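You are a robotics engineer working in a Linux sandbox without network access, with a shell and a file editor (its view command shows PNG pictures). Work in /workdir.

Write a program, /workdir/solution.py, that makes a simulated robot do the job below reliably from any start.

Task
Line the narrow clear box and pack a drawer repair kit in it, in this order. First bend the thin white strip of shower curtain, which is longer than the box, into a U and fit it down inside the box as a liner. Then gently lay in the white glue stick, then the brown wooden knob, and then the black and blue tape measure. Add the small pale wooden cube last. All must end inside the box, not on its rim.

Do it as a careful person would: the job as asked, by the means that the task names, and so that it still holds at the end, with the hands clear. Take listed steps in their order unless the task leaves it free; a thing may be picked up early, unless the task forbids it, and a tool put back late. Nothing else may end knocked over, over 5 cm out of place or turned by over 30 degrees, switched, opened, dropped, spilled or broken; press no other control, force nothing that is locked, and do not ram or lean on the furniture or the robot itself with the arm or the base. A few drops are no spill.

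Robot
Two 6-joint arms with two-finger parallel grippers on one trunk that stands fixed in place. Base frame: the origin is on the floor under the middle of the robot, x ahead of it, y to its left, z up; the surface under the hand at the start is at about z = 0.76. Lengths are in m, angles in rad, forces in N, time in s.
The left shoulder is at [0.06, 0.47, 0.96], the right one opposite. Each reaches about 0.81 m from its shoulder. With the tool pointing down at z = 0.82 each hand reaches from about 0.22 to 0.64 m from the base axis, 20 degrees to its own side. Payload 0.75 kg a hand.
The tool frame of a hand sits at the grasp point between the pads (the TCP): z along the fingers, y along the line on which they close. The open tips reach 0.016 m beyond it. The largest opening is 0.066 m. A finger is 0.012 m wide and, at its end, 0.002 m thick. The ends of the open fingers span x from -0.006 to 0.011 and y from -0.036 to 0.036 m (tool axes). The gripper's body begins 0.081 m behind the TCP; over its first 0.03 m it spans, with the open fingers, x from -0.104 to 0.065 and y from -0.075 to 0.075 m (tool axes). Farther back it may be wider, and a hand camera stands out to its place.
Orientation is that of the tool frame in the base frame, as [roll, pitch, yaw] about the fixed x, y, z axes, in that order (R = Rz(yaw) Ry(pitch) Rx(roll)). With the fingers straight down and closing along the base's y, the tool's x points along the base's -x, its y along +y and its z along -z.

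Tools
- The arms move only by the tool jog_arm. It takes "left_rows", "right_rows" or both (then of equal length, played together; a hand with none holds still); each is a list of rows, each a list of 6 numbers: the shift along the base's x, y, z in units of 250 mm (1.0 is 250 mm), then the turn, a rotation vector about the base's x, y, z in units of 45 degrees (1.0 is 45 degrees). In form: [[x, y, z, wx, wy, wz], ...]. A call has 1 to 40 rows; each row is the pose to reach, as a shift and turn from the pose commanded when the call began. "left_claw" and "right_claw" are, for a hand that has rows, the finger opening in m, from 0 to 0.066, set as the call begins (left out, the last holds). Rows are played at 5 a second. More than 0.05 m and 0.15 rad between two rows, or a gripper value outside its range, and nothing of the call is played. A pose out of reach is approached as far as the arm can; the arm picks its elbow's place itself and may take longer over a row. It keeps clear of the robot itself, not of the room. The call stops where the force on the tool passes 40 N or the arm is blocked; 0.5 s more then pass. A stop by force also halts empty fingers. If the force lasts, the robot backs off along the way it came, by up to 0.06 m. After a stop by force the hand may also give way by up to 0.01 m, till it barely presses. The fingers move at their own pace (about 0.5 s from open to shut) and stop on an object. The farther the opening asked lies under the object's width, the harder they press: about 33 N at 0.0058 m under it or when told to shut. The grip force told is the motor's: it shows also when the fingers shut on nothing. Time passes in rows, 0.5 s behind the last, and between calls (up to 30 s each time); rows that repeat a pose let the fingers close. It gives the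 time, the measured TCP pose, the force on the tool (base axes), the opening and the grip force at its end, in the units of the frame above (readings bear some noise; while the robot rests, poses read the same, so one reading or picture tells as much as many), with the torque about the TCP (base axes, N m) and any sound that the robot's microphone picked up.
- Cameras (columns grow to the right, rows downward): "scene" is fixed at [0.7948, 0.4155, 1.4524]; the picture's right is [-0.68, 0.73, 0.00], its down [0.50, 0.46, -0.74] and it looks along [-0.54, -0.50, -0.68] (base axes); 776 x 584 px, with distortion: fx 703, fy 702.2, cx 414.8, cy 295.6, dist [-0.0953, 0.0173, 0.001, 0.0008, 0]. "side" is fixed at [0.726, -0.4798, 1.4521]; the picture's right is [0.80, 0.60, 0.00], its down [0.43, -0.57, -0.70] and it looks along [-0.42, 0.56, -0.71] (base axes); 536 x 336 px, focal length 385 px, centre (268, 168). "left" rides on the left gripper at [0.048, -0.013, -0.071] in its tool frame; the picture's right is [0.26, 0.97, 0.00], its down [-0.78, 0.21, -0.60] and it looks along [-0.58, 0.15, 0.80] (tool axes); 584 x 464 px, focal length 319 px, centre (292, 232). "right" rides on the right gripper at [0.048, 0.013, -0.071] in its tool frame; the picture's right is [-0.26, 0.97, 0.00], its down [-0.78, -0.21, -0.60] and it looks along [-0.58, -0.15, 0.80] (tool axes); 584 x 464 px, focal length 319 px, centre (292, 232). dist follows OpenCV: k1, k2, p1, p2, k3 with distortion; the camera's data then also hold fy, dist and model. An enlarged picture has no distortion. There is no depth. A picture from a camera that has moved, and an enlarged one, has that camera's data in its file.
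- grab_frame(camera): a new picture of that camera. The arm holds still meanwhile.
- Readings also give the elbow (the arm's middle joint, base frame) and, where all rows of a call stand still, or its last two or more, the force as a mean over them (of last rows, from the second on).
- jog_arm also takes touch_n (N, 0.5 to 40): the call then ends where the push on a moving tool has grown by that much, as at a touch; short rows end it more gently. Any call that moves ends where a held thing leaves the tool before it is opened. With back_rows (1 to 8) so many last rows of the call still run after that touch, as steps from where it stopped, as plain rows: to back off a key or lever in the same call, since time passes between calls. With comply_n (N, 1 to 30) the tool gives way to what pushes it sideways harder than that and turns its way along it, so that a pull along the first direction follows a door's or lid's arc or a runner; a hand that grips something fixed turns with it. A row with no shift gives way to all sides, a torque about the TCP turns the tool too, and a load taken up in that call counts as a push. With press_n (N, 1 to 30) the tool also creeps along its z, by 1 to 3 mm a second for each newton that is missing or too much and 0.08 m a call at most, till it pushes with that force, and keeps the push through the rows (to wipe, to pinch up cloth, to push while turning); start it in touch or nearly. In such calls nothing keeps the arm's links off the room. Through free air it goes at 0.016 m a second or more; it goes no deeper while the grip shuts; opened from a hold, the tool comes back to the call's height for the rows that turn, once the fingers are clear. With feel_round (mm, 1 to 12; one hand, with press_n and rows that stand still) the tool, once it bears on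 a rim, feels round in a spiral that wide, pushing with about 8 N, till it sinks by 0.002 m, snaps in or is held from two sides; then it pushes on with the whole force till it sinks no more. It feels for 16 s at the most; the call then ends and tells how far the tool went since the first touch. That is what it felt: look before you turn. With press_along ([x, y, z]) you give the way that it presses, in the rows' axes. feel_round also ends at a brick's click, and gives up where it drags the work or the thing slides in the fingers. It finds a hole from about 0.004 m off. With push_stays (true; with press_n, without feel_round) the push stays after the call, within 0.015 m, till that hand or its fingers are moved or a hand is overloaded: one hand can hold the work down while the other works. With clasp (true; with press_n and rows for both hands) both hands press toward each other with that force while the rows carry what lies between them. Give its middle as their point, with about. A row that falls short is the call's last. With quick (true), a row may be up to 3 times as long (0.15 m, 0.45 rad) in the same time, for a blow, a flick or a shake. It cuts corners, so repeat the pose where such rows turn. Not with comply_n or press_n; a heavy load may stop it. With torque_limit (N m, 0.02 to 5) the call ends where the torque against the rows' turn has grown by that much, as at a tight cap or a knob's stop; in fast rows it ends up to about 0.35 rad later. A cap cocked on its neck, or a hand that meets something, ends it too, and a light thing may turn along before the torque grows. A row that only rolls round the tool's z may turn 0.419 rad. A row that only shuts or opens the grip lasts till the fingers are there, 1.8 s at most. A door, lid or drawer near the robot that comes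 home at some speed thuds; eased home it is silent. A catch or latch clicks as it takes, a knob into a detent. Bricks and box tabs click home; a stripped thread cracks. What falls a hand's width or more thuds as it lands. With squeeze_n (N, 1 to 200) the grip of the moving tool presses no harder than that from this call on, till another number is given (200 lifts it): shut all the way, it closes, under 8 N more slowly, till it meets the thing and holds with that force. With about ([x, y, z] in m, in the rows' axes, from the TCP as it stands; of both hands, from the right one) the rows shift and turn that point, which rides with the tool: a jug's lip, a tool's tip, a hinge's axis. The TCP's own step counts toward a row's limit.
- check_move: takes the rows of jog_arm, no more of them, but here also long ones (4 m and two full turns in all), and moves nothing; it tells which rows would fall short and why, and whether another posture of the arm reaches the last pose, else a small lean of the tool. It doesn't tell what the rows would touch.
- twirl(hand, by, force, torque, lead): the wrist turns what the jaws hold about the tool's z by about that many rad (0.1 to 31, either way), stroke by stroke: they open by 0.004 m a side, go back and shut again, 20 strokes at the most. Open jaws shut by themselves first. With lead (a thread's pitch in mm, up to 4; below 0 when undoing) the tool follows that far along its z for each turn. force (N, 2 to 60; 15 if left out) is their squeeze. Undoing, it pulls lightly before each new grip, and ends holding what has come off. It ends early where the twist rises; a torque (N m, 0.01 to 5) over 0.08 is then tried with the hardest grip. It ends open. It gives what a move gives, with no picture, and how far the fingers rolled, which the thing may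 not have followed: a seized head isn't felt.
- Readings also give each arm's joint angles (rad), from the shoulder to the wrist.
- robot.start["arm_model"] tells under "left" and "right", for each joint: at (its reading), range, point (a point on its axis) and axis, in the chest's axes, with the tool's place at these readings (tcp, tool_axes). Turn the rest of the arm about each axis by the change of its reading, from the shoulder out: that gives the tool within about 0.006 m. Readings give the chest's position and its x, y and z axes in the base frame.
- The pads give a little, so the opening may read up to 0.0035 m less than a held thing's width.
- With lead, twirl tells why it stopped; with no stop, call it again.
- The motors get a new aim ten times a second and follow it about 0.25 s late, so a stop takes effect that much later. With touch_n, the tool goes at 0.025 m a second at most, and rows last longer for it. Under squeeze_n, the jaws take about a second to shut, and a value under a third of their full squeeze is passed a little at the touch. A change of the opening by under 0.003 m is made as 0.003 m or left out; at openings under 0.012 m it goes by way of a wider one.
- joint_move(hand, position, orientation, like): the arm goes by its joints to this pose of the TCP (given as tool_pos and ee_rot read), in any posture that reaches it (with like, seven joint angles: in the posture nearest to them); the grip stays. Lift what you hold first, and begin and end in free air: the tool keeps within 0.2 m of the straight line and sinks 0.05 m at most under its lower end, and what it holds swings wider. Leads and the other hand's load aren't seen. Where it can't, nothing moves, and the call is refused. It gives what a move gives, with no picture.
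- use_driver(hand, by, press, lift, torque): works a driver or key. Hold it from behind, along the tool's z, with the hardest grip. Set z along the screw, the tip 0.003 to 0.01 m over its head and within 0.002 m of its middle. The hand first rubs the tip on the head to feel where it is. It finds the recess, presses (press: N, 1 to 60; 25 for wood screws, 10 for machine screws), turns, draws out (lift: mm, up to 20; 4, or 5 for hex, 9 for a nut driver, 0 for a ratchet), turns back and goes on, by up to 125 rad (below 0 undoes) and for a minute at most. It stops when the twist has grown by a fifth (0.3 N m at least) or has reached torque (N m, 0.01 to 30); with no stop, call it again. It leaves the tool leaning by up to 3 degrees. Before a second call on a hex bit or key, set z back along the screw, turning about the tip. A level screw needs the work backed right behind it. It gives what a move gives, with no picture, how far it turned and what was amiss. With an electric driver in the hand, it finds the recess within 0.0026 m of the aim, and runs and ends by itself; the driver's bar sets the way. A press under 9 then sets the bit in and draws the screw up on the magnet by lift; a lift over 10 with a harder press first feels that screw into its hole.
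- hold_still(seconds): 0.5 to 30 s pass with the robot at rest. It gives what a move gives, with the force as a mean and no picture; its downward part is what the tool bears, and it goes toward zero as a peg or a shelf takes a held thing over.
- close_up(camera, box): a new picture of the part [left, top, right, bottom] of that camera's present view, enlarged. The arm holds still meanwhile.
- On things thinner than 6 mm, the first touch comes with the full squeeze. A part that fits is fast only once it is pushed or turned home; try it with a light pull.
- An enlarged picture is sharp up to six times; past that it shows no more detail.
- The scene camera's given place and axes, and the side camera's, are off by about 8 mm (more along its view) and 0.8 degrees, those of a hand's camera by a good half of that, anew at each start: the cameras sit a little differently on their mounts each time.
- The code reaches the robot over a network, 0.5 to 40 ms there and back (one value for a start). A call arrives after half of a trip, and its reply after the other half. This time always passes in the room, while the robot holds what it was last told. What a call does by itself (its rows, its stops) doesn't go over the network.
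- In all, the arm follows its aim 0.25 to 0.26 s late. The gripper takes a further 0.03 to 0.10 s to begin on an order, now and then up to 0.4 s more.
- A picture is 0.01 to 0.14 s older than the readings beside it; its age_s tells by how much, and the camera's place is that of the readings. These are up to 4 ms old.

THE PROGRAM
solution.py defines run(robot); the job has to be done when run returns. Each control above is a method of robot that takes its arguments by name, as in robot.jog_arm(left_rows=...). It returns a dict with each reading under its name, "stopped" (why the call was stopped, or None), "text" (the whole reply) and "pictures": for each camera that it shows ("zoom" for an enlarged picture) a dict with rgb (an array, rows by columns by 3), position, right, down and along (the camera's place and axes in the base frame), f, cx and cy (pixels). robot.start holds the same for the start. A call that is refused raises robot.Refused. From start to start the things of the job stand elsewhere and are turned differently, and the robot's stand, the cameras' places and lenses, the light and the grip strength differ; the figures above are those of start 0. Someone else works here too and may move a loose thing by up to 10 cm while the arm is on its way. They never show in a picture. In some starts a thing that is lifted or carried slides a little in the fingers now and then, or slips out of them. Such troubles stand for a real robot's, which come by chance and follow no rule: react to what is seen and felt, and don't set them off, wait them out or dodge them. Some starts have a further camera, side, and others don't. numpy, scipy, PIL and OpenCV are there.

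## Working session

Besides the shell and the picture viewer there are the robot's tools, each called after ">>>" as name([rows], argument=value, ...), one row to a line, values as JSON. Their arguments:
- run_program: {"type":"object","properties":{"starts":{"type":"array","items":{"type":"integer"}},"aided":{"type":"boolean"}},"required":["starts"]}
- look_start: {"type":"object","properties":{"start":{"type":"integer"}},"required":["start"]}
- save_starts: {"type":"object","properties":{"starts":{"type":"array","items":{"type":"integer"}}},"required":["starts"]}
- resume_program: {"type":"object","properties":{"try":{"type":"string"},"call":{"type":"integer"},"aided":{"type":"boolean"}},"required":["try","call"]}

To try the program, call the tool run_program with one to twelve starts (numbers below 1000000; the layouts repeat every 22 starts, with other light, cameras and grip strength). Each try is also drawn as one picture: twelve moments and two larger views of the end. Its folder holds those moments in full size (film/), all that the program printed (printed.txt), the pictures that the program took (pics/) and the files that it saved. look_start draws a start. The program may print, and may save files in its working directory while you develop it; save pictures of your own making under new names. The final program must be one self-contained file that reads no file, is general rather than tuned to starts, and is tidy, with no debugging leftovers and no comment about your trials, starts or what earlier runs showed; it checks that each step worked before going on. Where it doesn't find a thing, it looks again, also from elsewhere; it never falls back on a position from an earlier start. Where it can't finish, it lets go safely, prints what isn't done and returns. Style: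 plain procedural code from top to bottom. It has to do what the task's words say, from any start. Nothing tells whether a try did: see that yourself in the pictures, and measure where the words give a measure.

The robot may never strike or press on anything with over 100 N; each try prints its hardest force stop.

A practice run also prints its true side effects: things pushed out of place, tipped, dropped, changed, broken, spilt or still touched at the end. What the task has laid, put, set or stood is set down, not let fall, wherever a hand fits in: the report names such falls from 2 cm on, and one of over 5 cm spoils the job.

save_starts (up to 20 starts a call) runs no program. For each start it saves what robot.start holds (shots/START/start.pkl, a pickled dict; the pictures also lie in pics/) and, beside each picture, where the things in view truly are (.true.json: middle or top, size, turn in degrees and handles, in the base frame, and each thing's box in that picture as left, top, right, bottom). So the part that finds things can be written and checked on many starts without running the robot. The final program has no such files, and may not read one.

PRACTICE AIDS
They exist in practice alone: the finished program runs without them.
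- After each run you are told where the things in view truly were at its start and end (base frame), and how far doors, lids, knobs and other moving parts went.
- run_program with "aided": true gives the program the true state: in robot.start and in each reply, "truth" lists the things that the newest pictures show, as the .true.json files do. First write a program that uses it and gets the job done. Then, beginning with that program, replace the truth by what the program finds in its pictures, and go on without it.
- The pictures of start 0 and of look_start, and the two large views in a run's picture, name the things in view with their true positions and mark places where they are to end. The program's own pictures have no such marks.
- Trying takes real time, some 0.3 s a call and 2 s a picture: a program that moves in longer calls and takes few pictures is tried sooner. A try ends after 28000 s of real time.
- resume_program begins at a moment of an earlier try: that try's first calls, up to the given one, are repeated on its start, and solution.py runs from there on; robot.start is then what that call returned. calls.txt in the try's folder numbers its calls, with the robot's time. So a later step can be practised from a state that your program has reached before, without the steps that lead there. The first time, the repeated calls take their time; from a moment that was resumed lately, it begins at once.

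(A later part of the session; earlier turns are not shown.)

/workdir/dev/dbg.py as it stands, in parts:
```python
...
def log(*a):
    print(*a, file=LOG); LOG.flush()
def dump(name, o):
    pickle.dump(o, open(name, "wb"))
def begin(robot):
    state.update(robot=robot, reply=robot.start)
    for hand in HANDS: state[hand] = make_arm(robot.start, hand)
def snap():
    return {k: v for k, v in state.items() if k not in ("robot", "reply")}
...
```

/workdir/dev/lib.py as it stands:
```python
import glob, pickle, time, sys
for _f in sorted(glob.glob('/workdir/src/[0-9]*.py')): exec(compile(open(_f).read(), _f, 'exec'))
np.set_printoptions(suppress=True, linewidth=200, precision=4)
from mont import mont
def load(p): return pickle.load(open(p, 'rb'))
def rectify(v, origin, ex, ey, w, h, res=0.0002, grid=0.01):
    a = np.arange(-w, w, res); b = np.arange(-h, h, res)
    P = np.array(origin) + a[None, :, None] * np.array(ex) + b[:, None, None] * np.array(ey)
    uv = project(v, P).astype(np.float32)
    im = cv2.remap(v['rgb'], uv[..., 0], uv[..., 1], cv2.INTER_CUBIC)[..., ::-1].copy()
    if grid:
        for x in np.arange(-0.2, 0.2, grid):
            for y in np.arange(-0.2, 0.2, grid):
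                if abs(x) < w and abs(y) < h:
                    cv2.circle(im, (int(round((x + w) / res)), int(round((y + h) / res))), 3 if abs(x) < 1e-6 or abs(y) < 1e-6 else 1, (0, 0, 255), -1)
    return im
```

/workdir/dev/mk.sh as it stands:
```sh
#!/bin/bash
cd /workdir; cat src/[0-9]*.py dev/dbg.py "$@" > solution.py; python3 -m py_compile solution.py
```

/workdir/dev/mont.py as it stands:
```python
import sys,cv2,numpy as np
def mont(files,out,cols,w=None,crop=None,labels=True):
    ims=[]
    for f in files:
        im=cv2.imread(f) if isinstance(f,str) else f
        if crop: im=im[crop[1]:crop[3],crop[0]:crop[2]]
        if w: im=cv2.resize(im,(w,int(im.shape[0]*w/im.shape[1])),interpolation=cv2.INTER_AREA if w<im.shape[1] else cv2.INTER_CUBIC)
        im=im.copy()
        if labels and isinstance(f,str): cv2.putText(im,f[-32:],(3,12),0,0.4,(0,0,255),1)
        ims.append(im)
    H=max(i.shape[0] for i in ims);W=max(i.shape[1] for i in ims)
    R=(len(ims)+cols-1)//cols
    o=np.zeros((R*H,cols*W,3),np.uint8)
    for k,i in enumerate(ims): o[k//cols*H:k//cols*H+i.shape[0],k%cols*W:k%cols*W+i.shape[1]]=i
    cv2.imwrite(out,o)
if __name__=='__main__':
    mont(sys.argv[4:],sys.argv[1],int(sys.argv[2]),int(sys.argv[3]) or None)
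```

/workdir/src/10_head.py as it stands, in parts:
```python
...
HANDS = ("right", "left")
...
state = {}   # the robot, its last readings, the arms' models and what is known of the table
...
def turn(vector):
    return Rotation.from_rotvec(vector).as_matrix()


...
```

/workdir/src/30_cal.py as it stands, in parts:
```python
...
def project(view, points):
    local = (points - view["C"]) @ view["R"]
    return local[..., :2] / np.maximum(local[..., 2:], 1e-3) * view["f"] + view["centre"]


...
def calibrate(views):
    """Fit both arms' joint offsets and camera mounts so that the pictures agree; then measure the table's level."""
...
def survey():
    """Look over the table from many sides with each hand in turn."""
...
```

View /tmp/a.png

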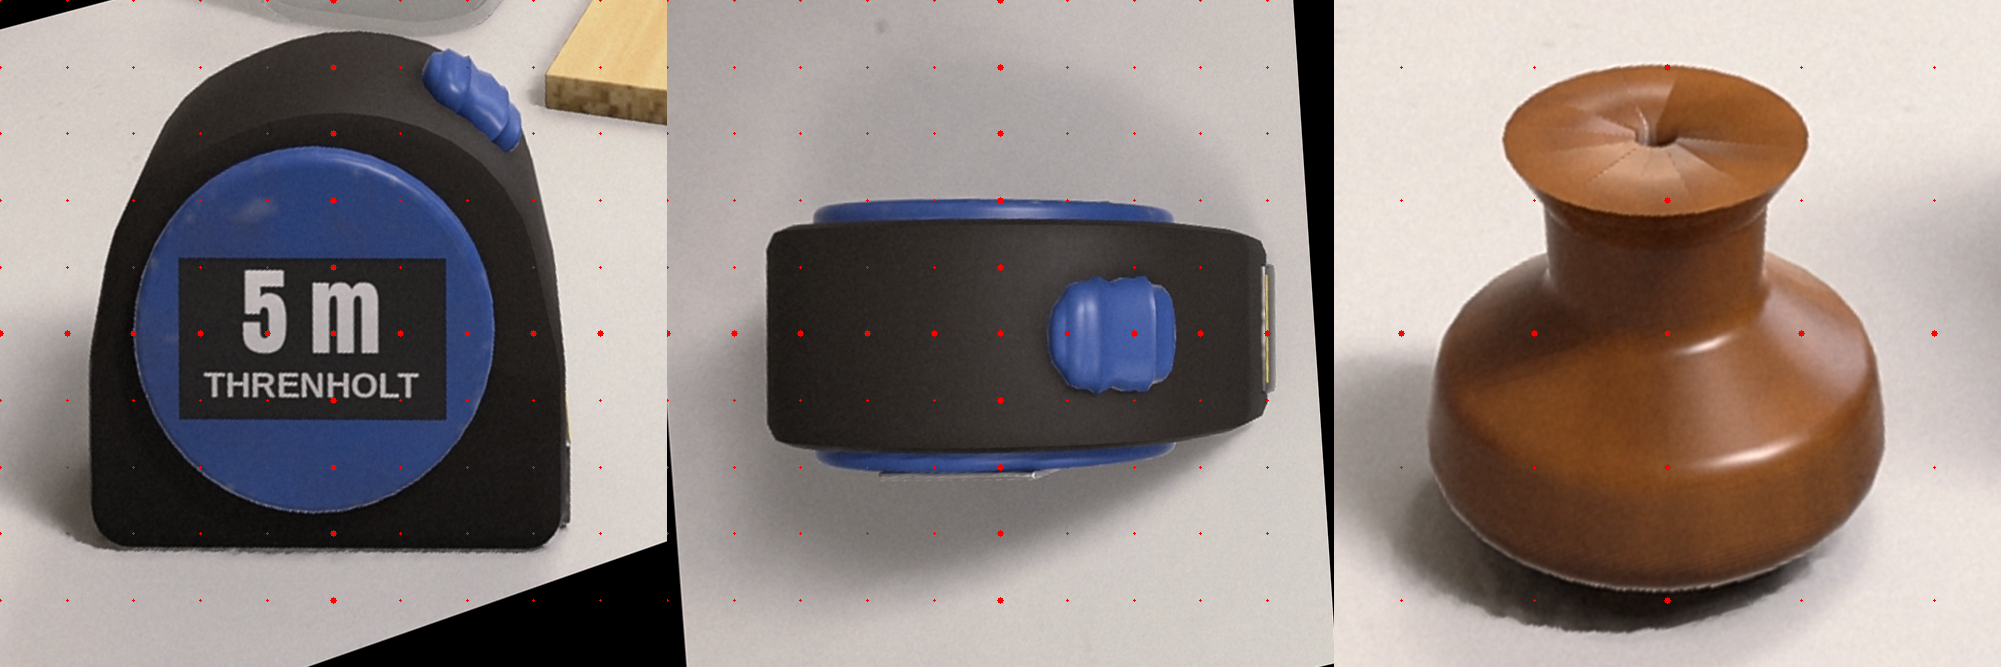

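```bash
cd /workdir; cat > dev/e14.py <<'E'
def run(robot):
    begin(robot)
    views = survey()
    t = time.time(); ok = calibrate(views); log(ok, time.time() - t, state["table"], state["dbg"][:2], [state[h]["error"] for h in HANDS])
    dump("survey.pkl", (robot.start, views))
    dump("state.pkl", snap())
E
dev/mk.sh dev/e14.py
```

```text
(no output)
```

>>> run_program(starts=[4,5,8,9,12,16,20,21])

```text
start 4: the program ran to its end; ended at 69 s after 73 calls; force stops 0; side effects: none; picture: runs/017_start4/film.png
truly, at the start (base frame, m): shower curtain scrap middle [0.42, -0.25, 0.761], its own corners [[0.313, -0.228, 0.76], [0.318, -0.288, 0.76], [0.526, -0.272, 0.76], [0.522, -0.212, 0.76]], 100% lying open; ring box top [0.45, -0.05, 0.764], turned -90.0 degrees; glue stick middle [0.33, -0.05, 0.774], turned 0.0 degrees; old wooden knob middle [0.356, 0.239, 0.773], turned 145.0 degrees; tape measure middle [0.447, 0.085, 0.793], turned 90.0 degrees; wooden block middle [0.446, -0.483, 0.772], turned -96.0 degrees; ring box middle [0.45, -0.05, 0.79], turned -90.0 degrees; gem cluster middle [0.574, -0.228, 0.763], turned -15.0 degrees; trial board middle [0.33, -0.05, 0.764], turned -90.0 degrees; gem cluster middle [0.602, -0.166, 0.763], turned -70.0 degrees; gem cluster middle [0.587, -0.387, 0.763], turned 40.0 degrees; gem cluster middle [0.612, -0.446, 0.763], turned -82.0 degrees; clear gem middle [0.578, 0.013, 0.767], turned -137.0 degrees; clear gem middle [0.599, -0.003, 0.767], turned -8.0 degrees; clear gem middle [0.607, 0.021, 0.767], turned -133.0 degrees; clear gem middle [0.586, 0.038, 0.767], turned 154.0 degrees
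truly, at the end (base frame, m): shower curtain scrap middle [0.42, -0.25, 0.761], its own corners [[0.313, -0.228, 0.76], [0.318, -0.288, 0.76], [0.526, -0.272, 0.76], [0.522, -0.212, 0.76]], 100% lying open; ring box top [0.45, -0.05, 0.764], turned -90.0 degrees; glue stick middle [0.33, -0.05, 0.774], turned 0.0 degrees; old wooden knob middle [0.356, 0.239, 0.773], turned 145.0 degrees; tape measure middle [0.447, 0.085, 0.793], turned 90.0 degrees; wooden block middle [0.446, -0.483, 0.772], turned -96.0 degrees; ring box middle [0.45, -0.05, 0.79], turned -90.0 degrees; gem cluster middle [0.587, -0.387, 0.763], turned 40.0 degrees; green dish middle [0.605, 0.325, 0.773], turned -90.0 degrees; gem cluster middle [0.574, -0.228, 0.763], turned -15.0 degrees; trial board middle [0.33, -0.05, 0.764], turned -90.0 degrees; orange gem middle [0.58, 0.192, 0.767], turned 91.0 degrees; gem cluster middle [0.612, -0.446, 0.763], turned -82.0 degrees

start 5: the program ran to its end; ended at 67 s after 73 calls; force stops 0; side effects: none; picture: runs/017_start5/film.png
truly, at the start (base frame, m): shower curtain scrap middle [0.37, -0.2, 0.761], its own corners [[0.264, -0.178, 0.76], [0.268, -0.238, 0.76], [0.476, -0.222, 0.76], [0.472, -0.162, 0.76]], 100% lying open; ring box top [0.412, -0.018, 0.764], turned 98.0 degrees; glue stick middle [0.28, 0.0, 0.774], turned 0.0 degrees; old wooden knob middle [0.256, 0.269, 0.773], turned -5.0 degrees; tape measure middle [0.416, 0.145, 0.793], turned 153.0 degrees; wooden block middle [0.296, -0.331, 0.772], turned -88.0 degrees; ring box middle [0.412, -0.018, 0.79], turned 98.0 degrees; trial board middle [0.28, 0.0, 0.764], turned -90.0 degrees; black gem middle [0.532, 0.205, 0.767], turned 67.0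 degrees; clear gem middle [0.536, 0.088, 0.767], turned 154.0 degrees; clear gem middle [0.528, 0.063, 0.767], turned -137.0 degrees; orange gem middle [0.53, 0.242, 0.767], turned 91.0 degrees; white dish middle [0.555, 0.075, 0.773], turned -90.0 degrees; blue dish middle [0.555, 0.225, 0.773], turned -90.0 degrees; black gem middle [0.552, 0.231, 0.767], turned -136.0 degrees; orange gem middle [0.559, 0.209, 0.767], turned -83.0 degrees
truly, at the end (base frame, m): shower curtain scrap middle [0.37, -0.2, 0.761], its own corners [[0.264, -0.178, 0.76], [0.268, -0.238, 0.76], [0.476, -0.222, 0.76], [0.472, -0.162, 0.76]], 100% lying open; ring box top [0.412, -0.018, 0.764], turned 98.0 degrees; glue stick middle [0.28, 0.0, 0.774], turned 0.0 degrees; old wooden knob middle [0.256, 0.269, 0.773], turned -5.0 degrees; tape measure middle [0.416, 0.145, 0.793], turned 153.0 degrees; wooden block middle [0.296, -0.331, 0.772], turned -88.0 degrees; ring box middle [0.412, -0.018, 0.79], turned 98.0 degrees; gem cluster middle [0.537, -0.337, 0.763], turned 40.0 degrees; green dish middle [0.555, 0.375, 0.773], turned -90.0 degrees; orange gem middle [0.53, 0.242, 0.767], turned 91.0 degrees; gem cluster middle [0.562, -0.396, 0.763], turned -82.0 degrees; black gem middle [0.532, 0.205, 0.767], turned 67.0 degrees; black gem middle [0.552, 0.231, 0.767], turned -136.0 degrees; blue gem middle [0.563, 0.252, 0.767], turned -90.0 degrees; gem cluster middle [0.524, -0.178, 0.763], turned -15.0 degrees; blue dish middle [0.555, 0.225, 0.773], turned -90.0 degrees

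start 8: the program ran to its end; ended at 67 s after 73 calls; force stops 0; side effects: none; picture: runs/017_start8/film.png
truly, at the start (base frame, m): shower curtain scrap middle [0.37, -0.2, 0.761], its own corners [[0.264, -0.178, 0.76], [0.268, -0.238, 0.76], [0.476, -0.222, 0.76], [0.472, -0.162, 0.76]], 100% lying open; ring box top [0.408, -0.045, 0.764], turned 100.0 degrees; glue stick middle [0.28, 0.0, 0.774], turned 0.0 degrees; old wooden knob middle [0.315, 0.176, 0.773], turned 58.0 degrees; tape measure middle [0.443, 0.179, 0.793], turned -78.0 degrees; wooden block middle [0.354, -0.292, 0.772], turned 98.0 degrees; ring box middle [0.408, -0.045, 0.79], turned 100.0 degrees; trial board middle [0.28, 0.0, 0.764], turned -90.0 degrees; clear gem middle [0.528, 0.063, 0.767], turned -137.0 degrees; clear gem middle [0.536, 0.088, 0.767], turned 155.0 degrees; white dish middle [0.555, 0.075, 0.773], turned -90.0 degrees; clear gem middle [0.549, 0.047, 0.767], turned -8.0 degrees; clear gem middle [0.557, 0.071, 0.767], turned -133.0 degrees; black gem middle [0.532, 0.205, 0.767], turned 67.0 degrees; clear gem middle [0.564, 0.093, 0.767], turned -67.0 degrees; orange gem middle [0.53, 0.242, 0.767], turned 91.0 degrees
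truly, at the end (base frame, m): shower curtain scrap middle [0.37, -0.2, 0.761], its own corners [[0.264, -0.178, 0.76], [0.268, -0.238, 0.76], [0.476, -0.222, 0.76], [0.472, -0.162, 0.76]], 100% lying open; ring box top [0.408, -0.045, 0.764], turned 100.0 degrees; glue stick middle [0.28, 0.0, 0.774], turned 0.0 degrees; old wooden knob middle [0.315, 0.176, 0.773], turned 58.0 degrees; tape measure middle [0.443, 0.179, 0.793], turned -78.0 degrees; wooden block middle [0.354, -0.292, 0.772], turned 98.0 degrees; ring box middle [0.408, -0.045, 0.79], turned 100.0 degrees; gem cluster middle [0.537, -0.337, 0.763], turned 40.0 degrees; green dish middle [0.555, 0.375, 0.773], turned -90.0 degrees; orange gem middle [0.53, 0.242, 0.767], turned 91.0 degrees; gem cluster middle [0.562, -0.395, 0.763], turned -82.0 degrees; black gem middle [0.532, 0.205, 0.767], turned 67.0 degrees; black gem middle [0.552, 0.231, 0.767], turned -136.0 degrees; blue gem middle [0.563, 0.252, 0.767], turned -90.0 degrees; blue dish middle [0.555, 0.225, 0.773], turned -90.0 degrees; gem cluster middle [0.524, -0.178, 0.763], turned -15.0 degrees

start 9: the program ran to its end; ended at 68 s after 73 calls; force stops 0; side effects: none; picture: runs/017_start9/film.png
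truly, at the start (base frame, m): shower curtain scrap middle [0.37, -0.15, 0.761], its own corners [[0.264, -0.128, 0.76], [0.268, -0.188, 0.76], [0.476, -0.172, 0.76], [0.472, -0.112, 0.76]], 100% lying open; ring box top [0.4, 0.05, 0.764], turned -90.0 degrees; glue stick middle [0.28, 0.05, 0.774], turned 0.0 degrees; old wooden knob middle [0.278, 0.33, 0.773], turned 89.0 degrees; tape measure middle [0.444, 0.32, 0.793], turned 0.0 degrees; wooden block middle [0.255, -0.248, 0.772], turned 109.0 degrees; ring box middle [0.4, 0.05, 0.79], turned -90.0 degrees; trial board middle [0.28, 0.05, 0.764], turned -90.0 degrees; gem cluster middle [0.524, -0.128, 0.763], turned -15.0 degrees; gem cluster middle [0.552, -0.066, 0.763], turned -70.0 degrees; black gem middle [0.532, 0.255, 0.767], turned 67.0 degrees; orange gem middle [0.53, 0.292, 0.767], turned 91.0 degrees; gem cluster middle [0.537, -0.287, 0.763], turned 40.0 degrees; clear gem middle [0.536, 0.138, 0.767], turned 155.0 degrees; blue dish middle [0.555, 0.275, 0.773], turned -90.0 degrees; black gem middle [0.552, 0.281, 0.767], turned -136.0 degrees
truly, at the end (base frame, m): shower curtain scrap middle [0.37, -0.15, 0.761], its own corners [[0.264, -0.128, 0.76], [0.268, -0.188, 0.76], [0.476, -0.172, 0.76], [0.472, -0.112, 0.76]], 100% lying open; ring box top [0.4, 0.05, 0.764], turned -90.0 degrees; glue stick middle [0.28, 0.05, 0.774], turned 0.0 degrees; old wooden knob middle [0.278, 0.33, 0.773], turned 89.0 degrees; tape measure middle [0.444, 0.32, 0.793], turned 0.0 degrees; wooden block middle [0.255, -0.248, 0.772], turned 109.0 degrees; ring box middle [0.4, 0.05, 0.79], turned -90.0 degrees; orange gem middle [0.53, 0.292, 0.767], turned 91.0 degrees; gem cluster middle [0.537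, -0.287, 0.763], turned 40.0 degrees; black gem middle [0.532, 0.255, 0.767], turned 67.0 degrees; green dish middle [0.555, 0.425, 0.773], turned -90.0 degrees; black gem middle [0.552, 0.281, 0.767], turned -136.0 degrees; gem cluster middle [0.562, -0.345, 0.763], turned -82.0 degrees; blue dish middle [0.555, 0.275, 0.773], turned -90.0 degrees; blue gem middle [0.563, 0.302, 0.767], turned -90.0 degrees; orange gem middle [0.559, 0.259, 0.767], turned -83.0 degrees
truly, parts that move: glue gun switch slides from 0 (shut) to 10 (open) mm: 0 at the start, 0 to 0 on the way, 0 at the end

start 12: the program ran to its end; ended at 67 s after 73 calls; force stops 0; side effects: none; picture: runs/017_start12/film.png
truly, at the start (base frame, m): shower curtain scrap middle [0.42, -0.15, 0.761], its own corners [[0.314, -0.128, 0.76], [0.318, -0.188, 0.76], [0.526, -0.172, 0.76], [0.522, -0.112, 0.76]], 100% lying open; ring box top [0.463, 0.02, 0.764], turned 100.0 degrees; glue stick middle [0.33, 0.05, 0.774], turned 0.0 degrees; old wooden knob middle [0.331, 0.224, 0.773], turned -45.0 degrees; tape measure middle [0.412, 0.243, 0.793], turned 69.0 degrees; wooden block middle [0.45, -0.229, 0.772], turned 47.0 degrees; ring box middle [0.463, 0.02, 0.79], turned 100.0 degrees; trial board middle [0.33, 0.05, 0.764], turned -90.0 degrees; gem cluster middle [0.574, -0.128, 0.763], turned -15.0 degrees; gem cluster middle [0.602, -0.066, 0.763], turned -70.0 degrees; gem cluster middle [0.587, -0.287, 0.763], turned 40.0 degrees; clear gem middle [0.578, 0.113, 0.767], turned -137.0 degrees; clear gem middle [0.586, 0.138, 0.767], turned 155.0 degrees; black gem middle [0.582, 0.255, 0.767], turned 67.0 degrees; orange gem middle [0.58, 0.292, 0.767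], turned 91.0 degrees; white dish middle [0.605, 0.125, 0.773], turned -90.0 degrees
truly, at the end (base frame, m): shower curtain scrap middle [0.42, -0.15, 0.761], its own corners [[0.314, -0.128, 0.76], [0.318, -0.188, 0.76], [0.526, -0.172, 0.76], [0.522, -0.112, 0.76]], 100% lying open; ring box top [0.463, 0.02, 0.764], turned 100.0 degrees; glue stick middle [0.33, 0.05, 0.774], turned 0.0 degrees; old wooden knob middle [0.331, 0.224, 0.773], turned -45.0 degrees; tape measure middle [0.412, 0.243, 0.793], turned 69.0 degrees; wooden block middle [0.45, -0.229, 0.772], turned 47.0 degrees; ring box middle [0.463, 0.02, 0.79], turned 100.0 degrees; orange gem middle [0.58, 0.292, 0.767], turned 91.0 degrees; gem cluster middle [0.587, -0.287, 0.763], turned 40.0 degrees; black gem middle [0.582, 0.255, 0.767], turned 67.0 degrees; green dish middle [0.605, 0.425, 0.773], turned -90.0 degrees; gem cluster middle [0.612, -0.345, 0.763], turned -82.0 degrees; black gem middle [0.602, 0.281, 0.767], turned -136.0 degrees; trial board middle [0.33, 0.05, 0.764], turned -90.0 degrees; blue dish middle [0.605, 0.275, 0.773], turned -90.0 degrees; blue gem middle [0.613, 0.302, 0.767], turned -90.0 degrees
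truly, parts that move: glue gun switch slides from 0 (shut) to 10 (open) mm: 0 at the start, 0 to 0 on the way, 0 at the end

start 16: the program ran to its end; ended at 68 s after 73 calls; force stops 0; side effects: none; picture: runs/017_start16/film.png
truly, at the start (base frame, m): shower curtain scrap middle [0.42, -0.15, 0.761], its own corners [[0.314, -0.128, 0.76], [0.318, -0.188, 0.76], [0.526, -0.172, 0.76], [0.522, -0.112, 0.76]], 100% lying open; ring box top [0.464, 0.084, 0.764], turned 84.0 degrees; glue stick middle [0.33, 0.05, 0.774], turned 0.0 degrees; old wooden knob middle [0.356, 0.228, 0.773], turned 144.0 degrees; tape measure middle [0.467, 0.341, 0.793], turned 160.0 degrees; wooden block middle [0.325, -0.266, 0.772], turned 86.0 degrees; ring box middle [0.464, 0.084, 0.79], turned 84.0 degrees; trial board middle [0.33, 0.05, 0.764], turned -90.0 degrees; gem cluster middle [0.574, -0.128, 0.763], turned -15.0 degrees; gem cluster middle [0.602, -0.066, 0.763], turned -70.0 degrees; gem cluster middle [0.587, -0.287, 0.763], turned 40.0 degrees; clear gem middle [0.578, 0.113, 0.767], turned -137.0 degrees; clear gem middle [0.599, 0.097, 0.767], turned -8.0 degrees; clear gem middle [0.586, 0.138, 0.767], turned 155.0 degrees; clear gem middle [0.607, 0.121, 0.767], turned -133.0 degrees; white dish middle [0.605, 0.125, 0.773], turned -90.0 degrees
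truly, at the end (base frame, m): shower curtain scrap middle [0.42, -0.15, 0.761], its own corners [[0.314, -0.128, 0.76], [0.318, -0.188, 0.76], [0.526, -0.172, 0.76], [0.522, -0.112, 0.76]], 100% lying open; ring box top [0.464, 0.084, 0.764], turned 84.0 degrees; glue stick middle [0.33, 0.05, 0.774], turned 0.0 degrees; old wooden knob middle [0.356, 0.228, 0.773], turned 144.0 degrees; tape measure middle [0.467, 0.341, 0.793], turned 160.0 degrees; wooden block middle [0.325, -0.266, 0.772], turned 86.0 degrees; ring box middle [0.464, 0.084, 0.79], turned 84.0 degrees; orange gem middle [0.58, 0.292, 0.767], turned 91.0 degrees; gem cluster middle [0.587, -0.287, 0.763], turned 40.0 degrees; black gem middle [0.582, 0.255, 0.767], turned 67.0 degrees; green dish middle [0.605, 0.425, 0.773], turned -90.0 degrees; trial board middle [0.33, 0.05, 0.764], turned -90.0 degrees; black gem middle [0.602, 0.281, 0.767], turned -136.0 degrees; blue dish middle [0.605, 0.275, 0.773], turned -90.0 degrees; gem cluster middle [0.612, -0.345, 0.763], turned -82.0 degrees; blue gem middle [0.613, 0.302, 0.767], turned -90.0 degrees

start 20: the program ran to its end; ended at 68 s after 73 calls; force stops 0; side effects: none; picture: runs/017_start20/film.png
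truly, at the start (base frame, m): shower curtain scrap middle [0.42, -0.15, 0.761], its own corners [[0.314, -0.128, 0.76], [0.318, -0.188, 0.76], [0.526, -0.172, 0.76], [0.522, -0.112, 0.76]], 100% lying open; ring box top [0.45, 0.05, 0.764], turned -90.0 degrees; glue stick middle [0.33, 0.05, 0.774], turned 0.0 degrees; old wooden knob middle [0.487, 0.22, 0.773], turned 54.0 degrees; tape measure middle [0.43, 0.337, 0.793], turned -75.0 degrees; wooden block middle [0.352, -0.364, 0.772], turned -122.0 degrees; ring box middle [0.45, 0.05, 0.79], turned -90.0 degrees; trial board middle [0.33, 0.05, 0.764], turned -90.0 degrees; black gem middle [0.582, 0.255, 0.767], turned 67.0 degrees; orange gem middle [0.58, 0.292, 0.767], turned 91.0 degrees; black gem middle [0.602, 0.281, 0.767], turned -136.0 degrees; blue dish middle [0.605, 0.275, 0.773], turned -90.0 degrees; gem cluster middle [0.574, -0.128, 0.763], turned -15.0 degrees; orange gem middle [0.609, 0.259, 0.767], turned -83.0 degrees; clear gem middle [0.586, 0.138, 0.767], turned 155.0 degrees; blue gem middle [0.613, 0.302, 0.767], turned -90.0 degrees
truly, at the end (base frame, m): shower curtain scrap middle [0.42, -0.15, 0.761], its own corners [[0.314, -0.128, 0.76], [0.318, -0.188, 0.76], [0.526, -0.172, 0.76], [0.522, -0.112, 0.76]], 100% lying open; ring box top [0.45, 0.05, 0.764], turned -90.0 degrees; glue stick middle [0.33, 0.05, 0.774], turned 0.0 degrees; old wooden knob middle [0.487, 0.22, 0.773], turned 54.0 degrees; tape measure middle [0.43, 0.337, 0.793], turned -75.0 degrees; wooden block middle [0.352, -0.364, 0.772], turned -122.0 degrees; ring box middle [0.45, 0.05, 0.79], turned -90.0 degrees; orange gem middle [0.58, 0.292, 0.767], turned 91.0 degrees; gem cluster middle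 [0.587, -0.287, 0.763], turned 40.0 degrees; black gem middle [0.582, 0.255, 0.767], turned 67.0 degrees; green dish middle [0.605, 0.425, 0.773], turned -90.0 degrees; black gem middle [0.602, 0.281, 0.767], turned -136.0 degrees; blue dish middle [0.605, 0.275, 0.773], turned -90.0 degrees; gem cluster middle [0.612, -0.345, 0.763], turned -82.0 degrees; trial board middle [0.33, 0.05, 0.764], turned -90.0 degrees; blue gem middle [0.613, 0.302, 0.767], turned -90.0 degrees
truly, parts that move: glue gun switch slides from 0 (shut) to 10 (open) mm: 0 at the start, 0 to 0 on the way, 0 at the end

start 21: the program ran to its end; ended at 68 s after 73 calls; force stops 0; side effects: none; picture: runs/017_start21/film.png
truly, at the start (base frame, m): shower curtain scrap middle [0.37, -0.2, 0.761], its own corners [[0.264, -0.178, 0.76], [0.268, -0.238, 0.76], [0.476, -0.222, 0.76], [0.472, -0.162, 0.76]], 100% lying open; ring box top [0.424, -0.019, 0.764], turned 97.0 degrees; glue stick middle [0.28, 0.0, 0.774], turned 0.0 degrees; old wooden knob middle [0.459, 0.112, 0.773], turned -105.0 degrees; tape measure middle [0.445, 0.201, 0.793], turned -79.0 degrees; wooden block middle [0.444, -0.358, 0.772], turned 120.0 degrees; ring box middle [0.424, -0.019, 0.79], turned 97.0 degrees; trial board middle [0.28, 0.0, 0.764], turned -90.0 degrees; clear gem middle [0.528, 0.063, 0.767], turned -137.0 degrees; clear gem middle [0.536, 0.088, 0.767], turned 155.0 degrees; black gem middle [0.532, 0.205, 0.767], turned 67.0 degrees; white dish middle [0.555, 0.075, 0.773], turned -90.0 degrees; clear gem middle [0.549, 0.047, 0.767], turned -8.0 degrees; clear gem middle [0.557, 0.071, 0.767], turned -133.0 degrees; clear gem middle [0.564, 0.093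, 0.767], turned -67.0 degrees; orange gem middle [0.53, 0.242, 0.767], turned 91.0 degrees
truly, at the end (base frame, m): shower curtain scrap middle [0.37, -0.2, 0.761], its own corners [[0.264, -0.178, 0.76], [0.268, -0.238, 0.76], [0.476, -0.222, 0.76], [0.472, -0.162, 0.76]], 100% lying open; ring box top [0.424, -0.019, 0.764], turned 97.0 degrees; glue stick middle [0.28, 0.0, 0.774], turned 0.0 degrees; old wooden knob middle [0.459, 0.112, 0.773], turned -105.0 degrees; tape measure middle [0.445, 0.201, 0.793], turned -79.0 degrees; wooden block middle [0.444, -0.358, 0.772], turned 120.0 degrees; ring box middle [0.424, -0.019, 0.79], turned 97.0 degrees; gem cluster middle [0.537, -0.337, 0.763], turned 40.0 degrees; green dish middle [0.555, 0.375, 0.773], turned -90.0 degrees; orange gem middle [0.53, 0.242, 0.767], turned 91.0 degrees; gem cluster middle [0.562, -0.395, 0.763], turned -82.0 degrees; black gem middle [0.532, 0.205, 0.767], turned 67.0 degrees; black gem middle [0.552, 0.231, 0.767], turned -136.0 degrees; blue gem middle [0.563, 0.252, 0.767], turned -90.0 degrees; blue dish middle [0.555, 0.225, 0.773], turned -90.0 degrees; gem cluster middle [0.524, -0.178, 0.763], turned -15.0 degrees
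```

```bash
cd /workdir; cat runs/017*/log.txt | cut -c1-150 | grep -v ^move
```

```text
True 14.003035068511963 0.7609999999999977 (2122, np.int64(1594)) [array([ 0.0298, -0.0006, -0.0017, -0.0723, -0.0053, -0.0383, -0.    ,  0.0026, -0.0
True 13.967718601226807 0.7599999999999978 (2831, np.int64(2262)) [array([-0.0187, -0.0075,  0.0061,  0.0519, -0.0043,  0.0325, -0.0016, -0.0014,  0.0
True 10.584547996520996 0.7587999999999979 (2059, np.int64(1533)) [array([ 0.028 ,  0.0039, -0.0007, -0.0626, -0.0005, -0.0128, -0.0064, -0.0001,  0.0
True 14.07982611656189 0.7625999999999975 (2752, np.int64(2059)) [array([ 0.0224, -0.0017, -0.0098, -0.0173, -0.0179, -0.0276, -0.001 , -0.0002,  0.00
True 10.657987117767334 0.7567999999999981 (1957, np.int64(1428)) [array([ 0.0004,  0.0032,  0.0075, -0.0155, -0.0156, -0.0433, -0.002 ,  0.0026,  0.0
True 10.388521432876587 0.7561999999999982 (2005, np.int64(1536)) [array([-0.0025,  0.0077,  0.0011,  0.0249, -0.0459, -0.04  , -0.002 , -0.0011,  0.0
True 10.97166633605957 0.7603999999999977 (1975, np.int64(1461)) [array([ 0.0043,  0.0041, -0.0062, -0.0473,  0.0469, -0.0644,  0.0035,  0.0022,  0.00
True 14.04280161857605 0.7557999999999983 (2857, np.int64(2233)) [array([-0.0062,  0.0091, -0.0008,  0.0296,  0.0185, -0.0204,  0.0047,  0.0038,  0.00
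```

```bash
cd /workdir; cat > dev/data.py <<'E'
import json, glob, re
def surveys():
    return sorted(glob.glob('/workdir/runs/007_start*')+glob.glob('/workdir/runs/017_start*'), key=lambda d:int(d.split('start')[1]))
def truth_of(d):
    s=int(d.split('start')[1]); T={}
    for f in glob.glob(f'/workdir/shots/{s}/pics/*.true.json'):
        for t in json.load(open(f))['things']:
            if 'centre' in t: T[t['name']]=t
    return s,T
E
python3 - <<'E'
import sys; sys.path.insert(0,'dev')
from lib import *
from data import *
for d in surveys():
    st=load(d+'/state.pkl'); P,M=st['dbg'][2:]
    k=(np.abs(P[:,2]-st['table'])<0.004)&(P[:,0]<0.6)&(P[:,0]>0.2)&(np.abs(P[:,1])<0.5)
    out=d[-7:]+' T %.4f '%st['table']
    for nm,kk in (('R',k&(M[:,0]<12)&(M[:,1]<12)),('L',k&(M[:,0]>=12)&(M[:,1]>=12)),('X',k&(M[:,0]<12)&(M[:,1]>=12))):
        p=P[kk]
        if len(p)<10: out+=nm+' few |'; continue
        A=np.c_[np.ones(len(p)),p[:,0]-0.42,p[:,1]]
        r=optimize.least_squares(lambda x:A@x-(p[:,2]-st['table']),np.zeros(3),loss='cauchy',f_scale=0.0007)
        out+='%s n%d z0 %.1f sx %.1f sy %.1f mad %.2f |'%(nm,len(p),r.x[0]*1e3,r.x[1]*1e3,r.x[2]*1e3,np.median(np.abs(r.fun))*1e3)
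    print(out)
print(load(d+'/survey.pkl')[0]['text'][:600])
E
```

```text
_start0 T 0.7594 R n434 z0 0.1 sx -2.9 sy 0.4 mad 1.11 |L n82 z0 0.2 sx -2.0 sy 2.1 mad 1.55 |X n83 z0 1.1 sx -10.0 sy 4.2 mad 0.89 |
_start2 T 0.7578 R n432 z0 -0.5 sx -4.7 sy -1.4 mad 1.02 |L n71 z0 0.9 sx -1.6 sy 4.7 mad 1.51 |X n112 z0 1.8 sx -10.3 sy 7.1 mad 0.57 |
_start3 T 0.7598 R n728 z0 -0.1 sx -2.3 sy -0.1 mad 0.85 |L n127 z0 0.8 sx 2.4 sy -2.5 mad 1.24 |X n112 z0 1.3 sx -8.6 sy 2.2 mad 0.65 |
_start4 T 0.7568 R n250 z0 1.6 sx -9.6 sy 5.3 mad 1.14 |L n39 z0 -0.5 sx -11.2 sy 1.3 mad 1.50 |X n70 z0 1.4 sx -10.4 sy 9.9 mad 0.85 |
_start5 T 0.7562 R n492 z0 0.9 sx -10.2 sy 3.5 mad 0.92 |L n72 z0 -0.1 sx 1.2 sy 3.1 mad 1.16 |X n63 z0 1.6 sx -11.2 sy 8.1 mad 0.46 |
_start8 T 0.7604 R n412 z0 0.6 sx -2.0 sy 2.8 mad 0.95 |L n58 z0 1.1 sx 3.5 sy -1.9 mad 1.49 |X n43 z0 1.4 sx 0.0 sy 3.1 mad 1.30 |
_start9 T 0.7558 R n665 z0 -0.1 sx -8.1 sy -0.8 mad 0.84 |L n99 z0 -0.2 sx -7.1 sy 8.4 mad 1.26 |X n226 z0 1.2 sx -15.3 sy 6.1 mad 0.59 |
start12 T 0.7610 R n253 z0 1.2 sx -2.0 sy 7.8 mad 0.91 |L n69 z0 0.7 sx 2.3 sy -2.9 mad 0.90 |X n55 z0 -1.5 sx 1.5 sy -2.2 mad 0.52 |
start16 T 0.7600 R n573 z0 0.8 sx -0.0 sy 4.1 mad 0.88 |L n66 z0 0.9 sx 0.5 sy 2.8 mad 1.23 |X n182 z0 1.5 sx -3.4 sy 6.4 mad 0.55 |
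start20 T 0.7588 R n332 z0 0.9 sx -4.3 sy 2.6 mad 0.81 |L n64 z0 1.6 sx 5.9 sy -1.8 mad 1.15 |X n46 z0 -0.9 sx -2.3 sy 0.6 mad 0.76 |
start21 T 0.7626 R n574 z0 0.3 sx 2.4 sy 1.8 mad 0.96 |L n72 z0 -2.0 sx 6.4 sy 3.7 mad 1.43 |X n78 z0 0.7 sx 4.5 sy 4.2 mad 0.48 |
time_s: 0.0
left_tool_pos: [0.3371, 0.1092, 1.027]
left_ee_rot: [3.133, -0.007, 3.14]
left_contact_force: [0.2, -0.4, -0.1]
left_ft_torque: [0.01, -0.01, -0.01]
left_finger_gap: 0.066
left_gripper_force: 0.0
left_joint angles: [0.916, 0.344, 0.0, 1.211, 0.0, 1.597, 0.915]
left_elbow: [0.1559, 0.3451, 1.2221]
right_tool_pos: [0.3201, -0.1517, 1.0661]
right_ee_rot: [-3.133, -0.005, -3.14]
right_contact_force: [-0.4, -0.6, 0.2]
right_ft_torque: [-0.01, 0.03, 0.01]
right_finger_gap: 0.066
right_gripper_force: 0.1
right_joint angles: [0.887, 0.185, 0.0, 1.312, 0.0, 1.655, 0.883]
right_elbow: [0.131
```

```bash
cd /workdir; python3 - <<'E'
import sys; sys.path.insert(0,'dev')
from lib import *
state.update(load('runs/007_start0/state.pkl'))
def finger(side,g):
    return np.array([(x,side*(g/2+y),0.016-h) for h,x0,x1,y1 in ((0,-0.002,0.009,0.002),(0.052,-0.021,0.018,0.024),(0.075,-0.03,0.027,0.028)) for x in (x0,x1) for y in (0,y1)])
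ims=[]
vs=[load('runs/011_start0/%s.pkl'%n) for n in ('s01_hover','s02_held','s09_held','s15_after','s16_held','s04_over','s18_over')]+[load('runs/007_start0/survey.pkl')[1][2],load('runs/007_start0/survey.pkl')[1][14]]
for v in vs:
    e=state[v['hand']]['error']
    own=dict(v,C=v['mount']+e[6:9],R=turn(e[9:])@v['mount_axes'])
    im=(255*(v['rgb'][...,::-1]/255.)**0.6).astype(np.uint8).copy()
    for s in (-1,1):
        px=project(own,finger(s,v['gap']))
        cv2.polylines(im,[cv2.convexHull(np.clip(px,-5000,5000).astype(np.int32))],True,(0,0,255),1)
    ims.append(im)
cv2.imwrite('/tmp/a.png',np.vstack([np.hstack(ims[k:k+3]) for k in (0,3,6)]))
E
```

```text
(no output)
```

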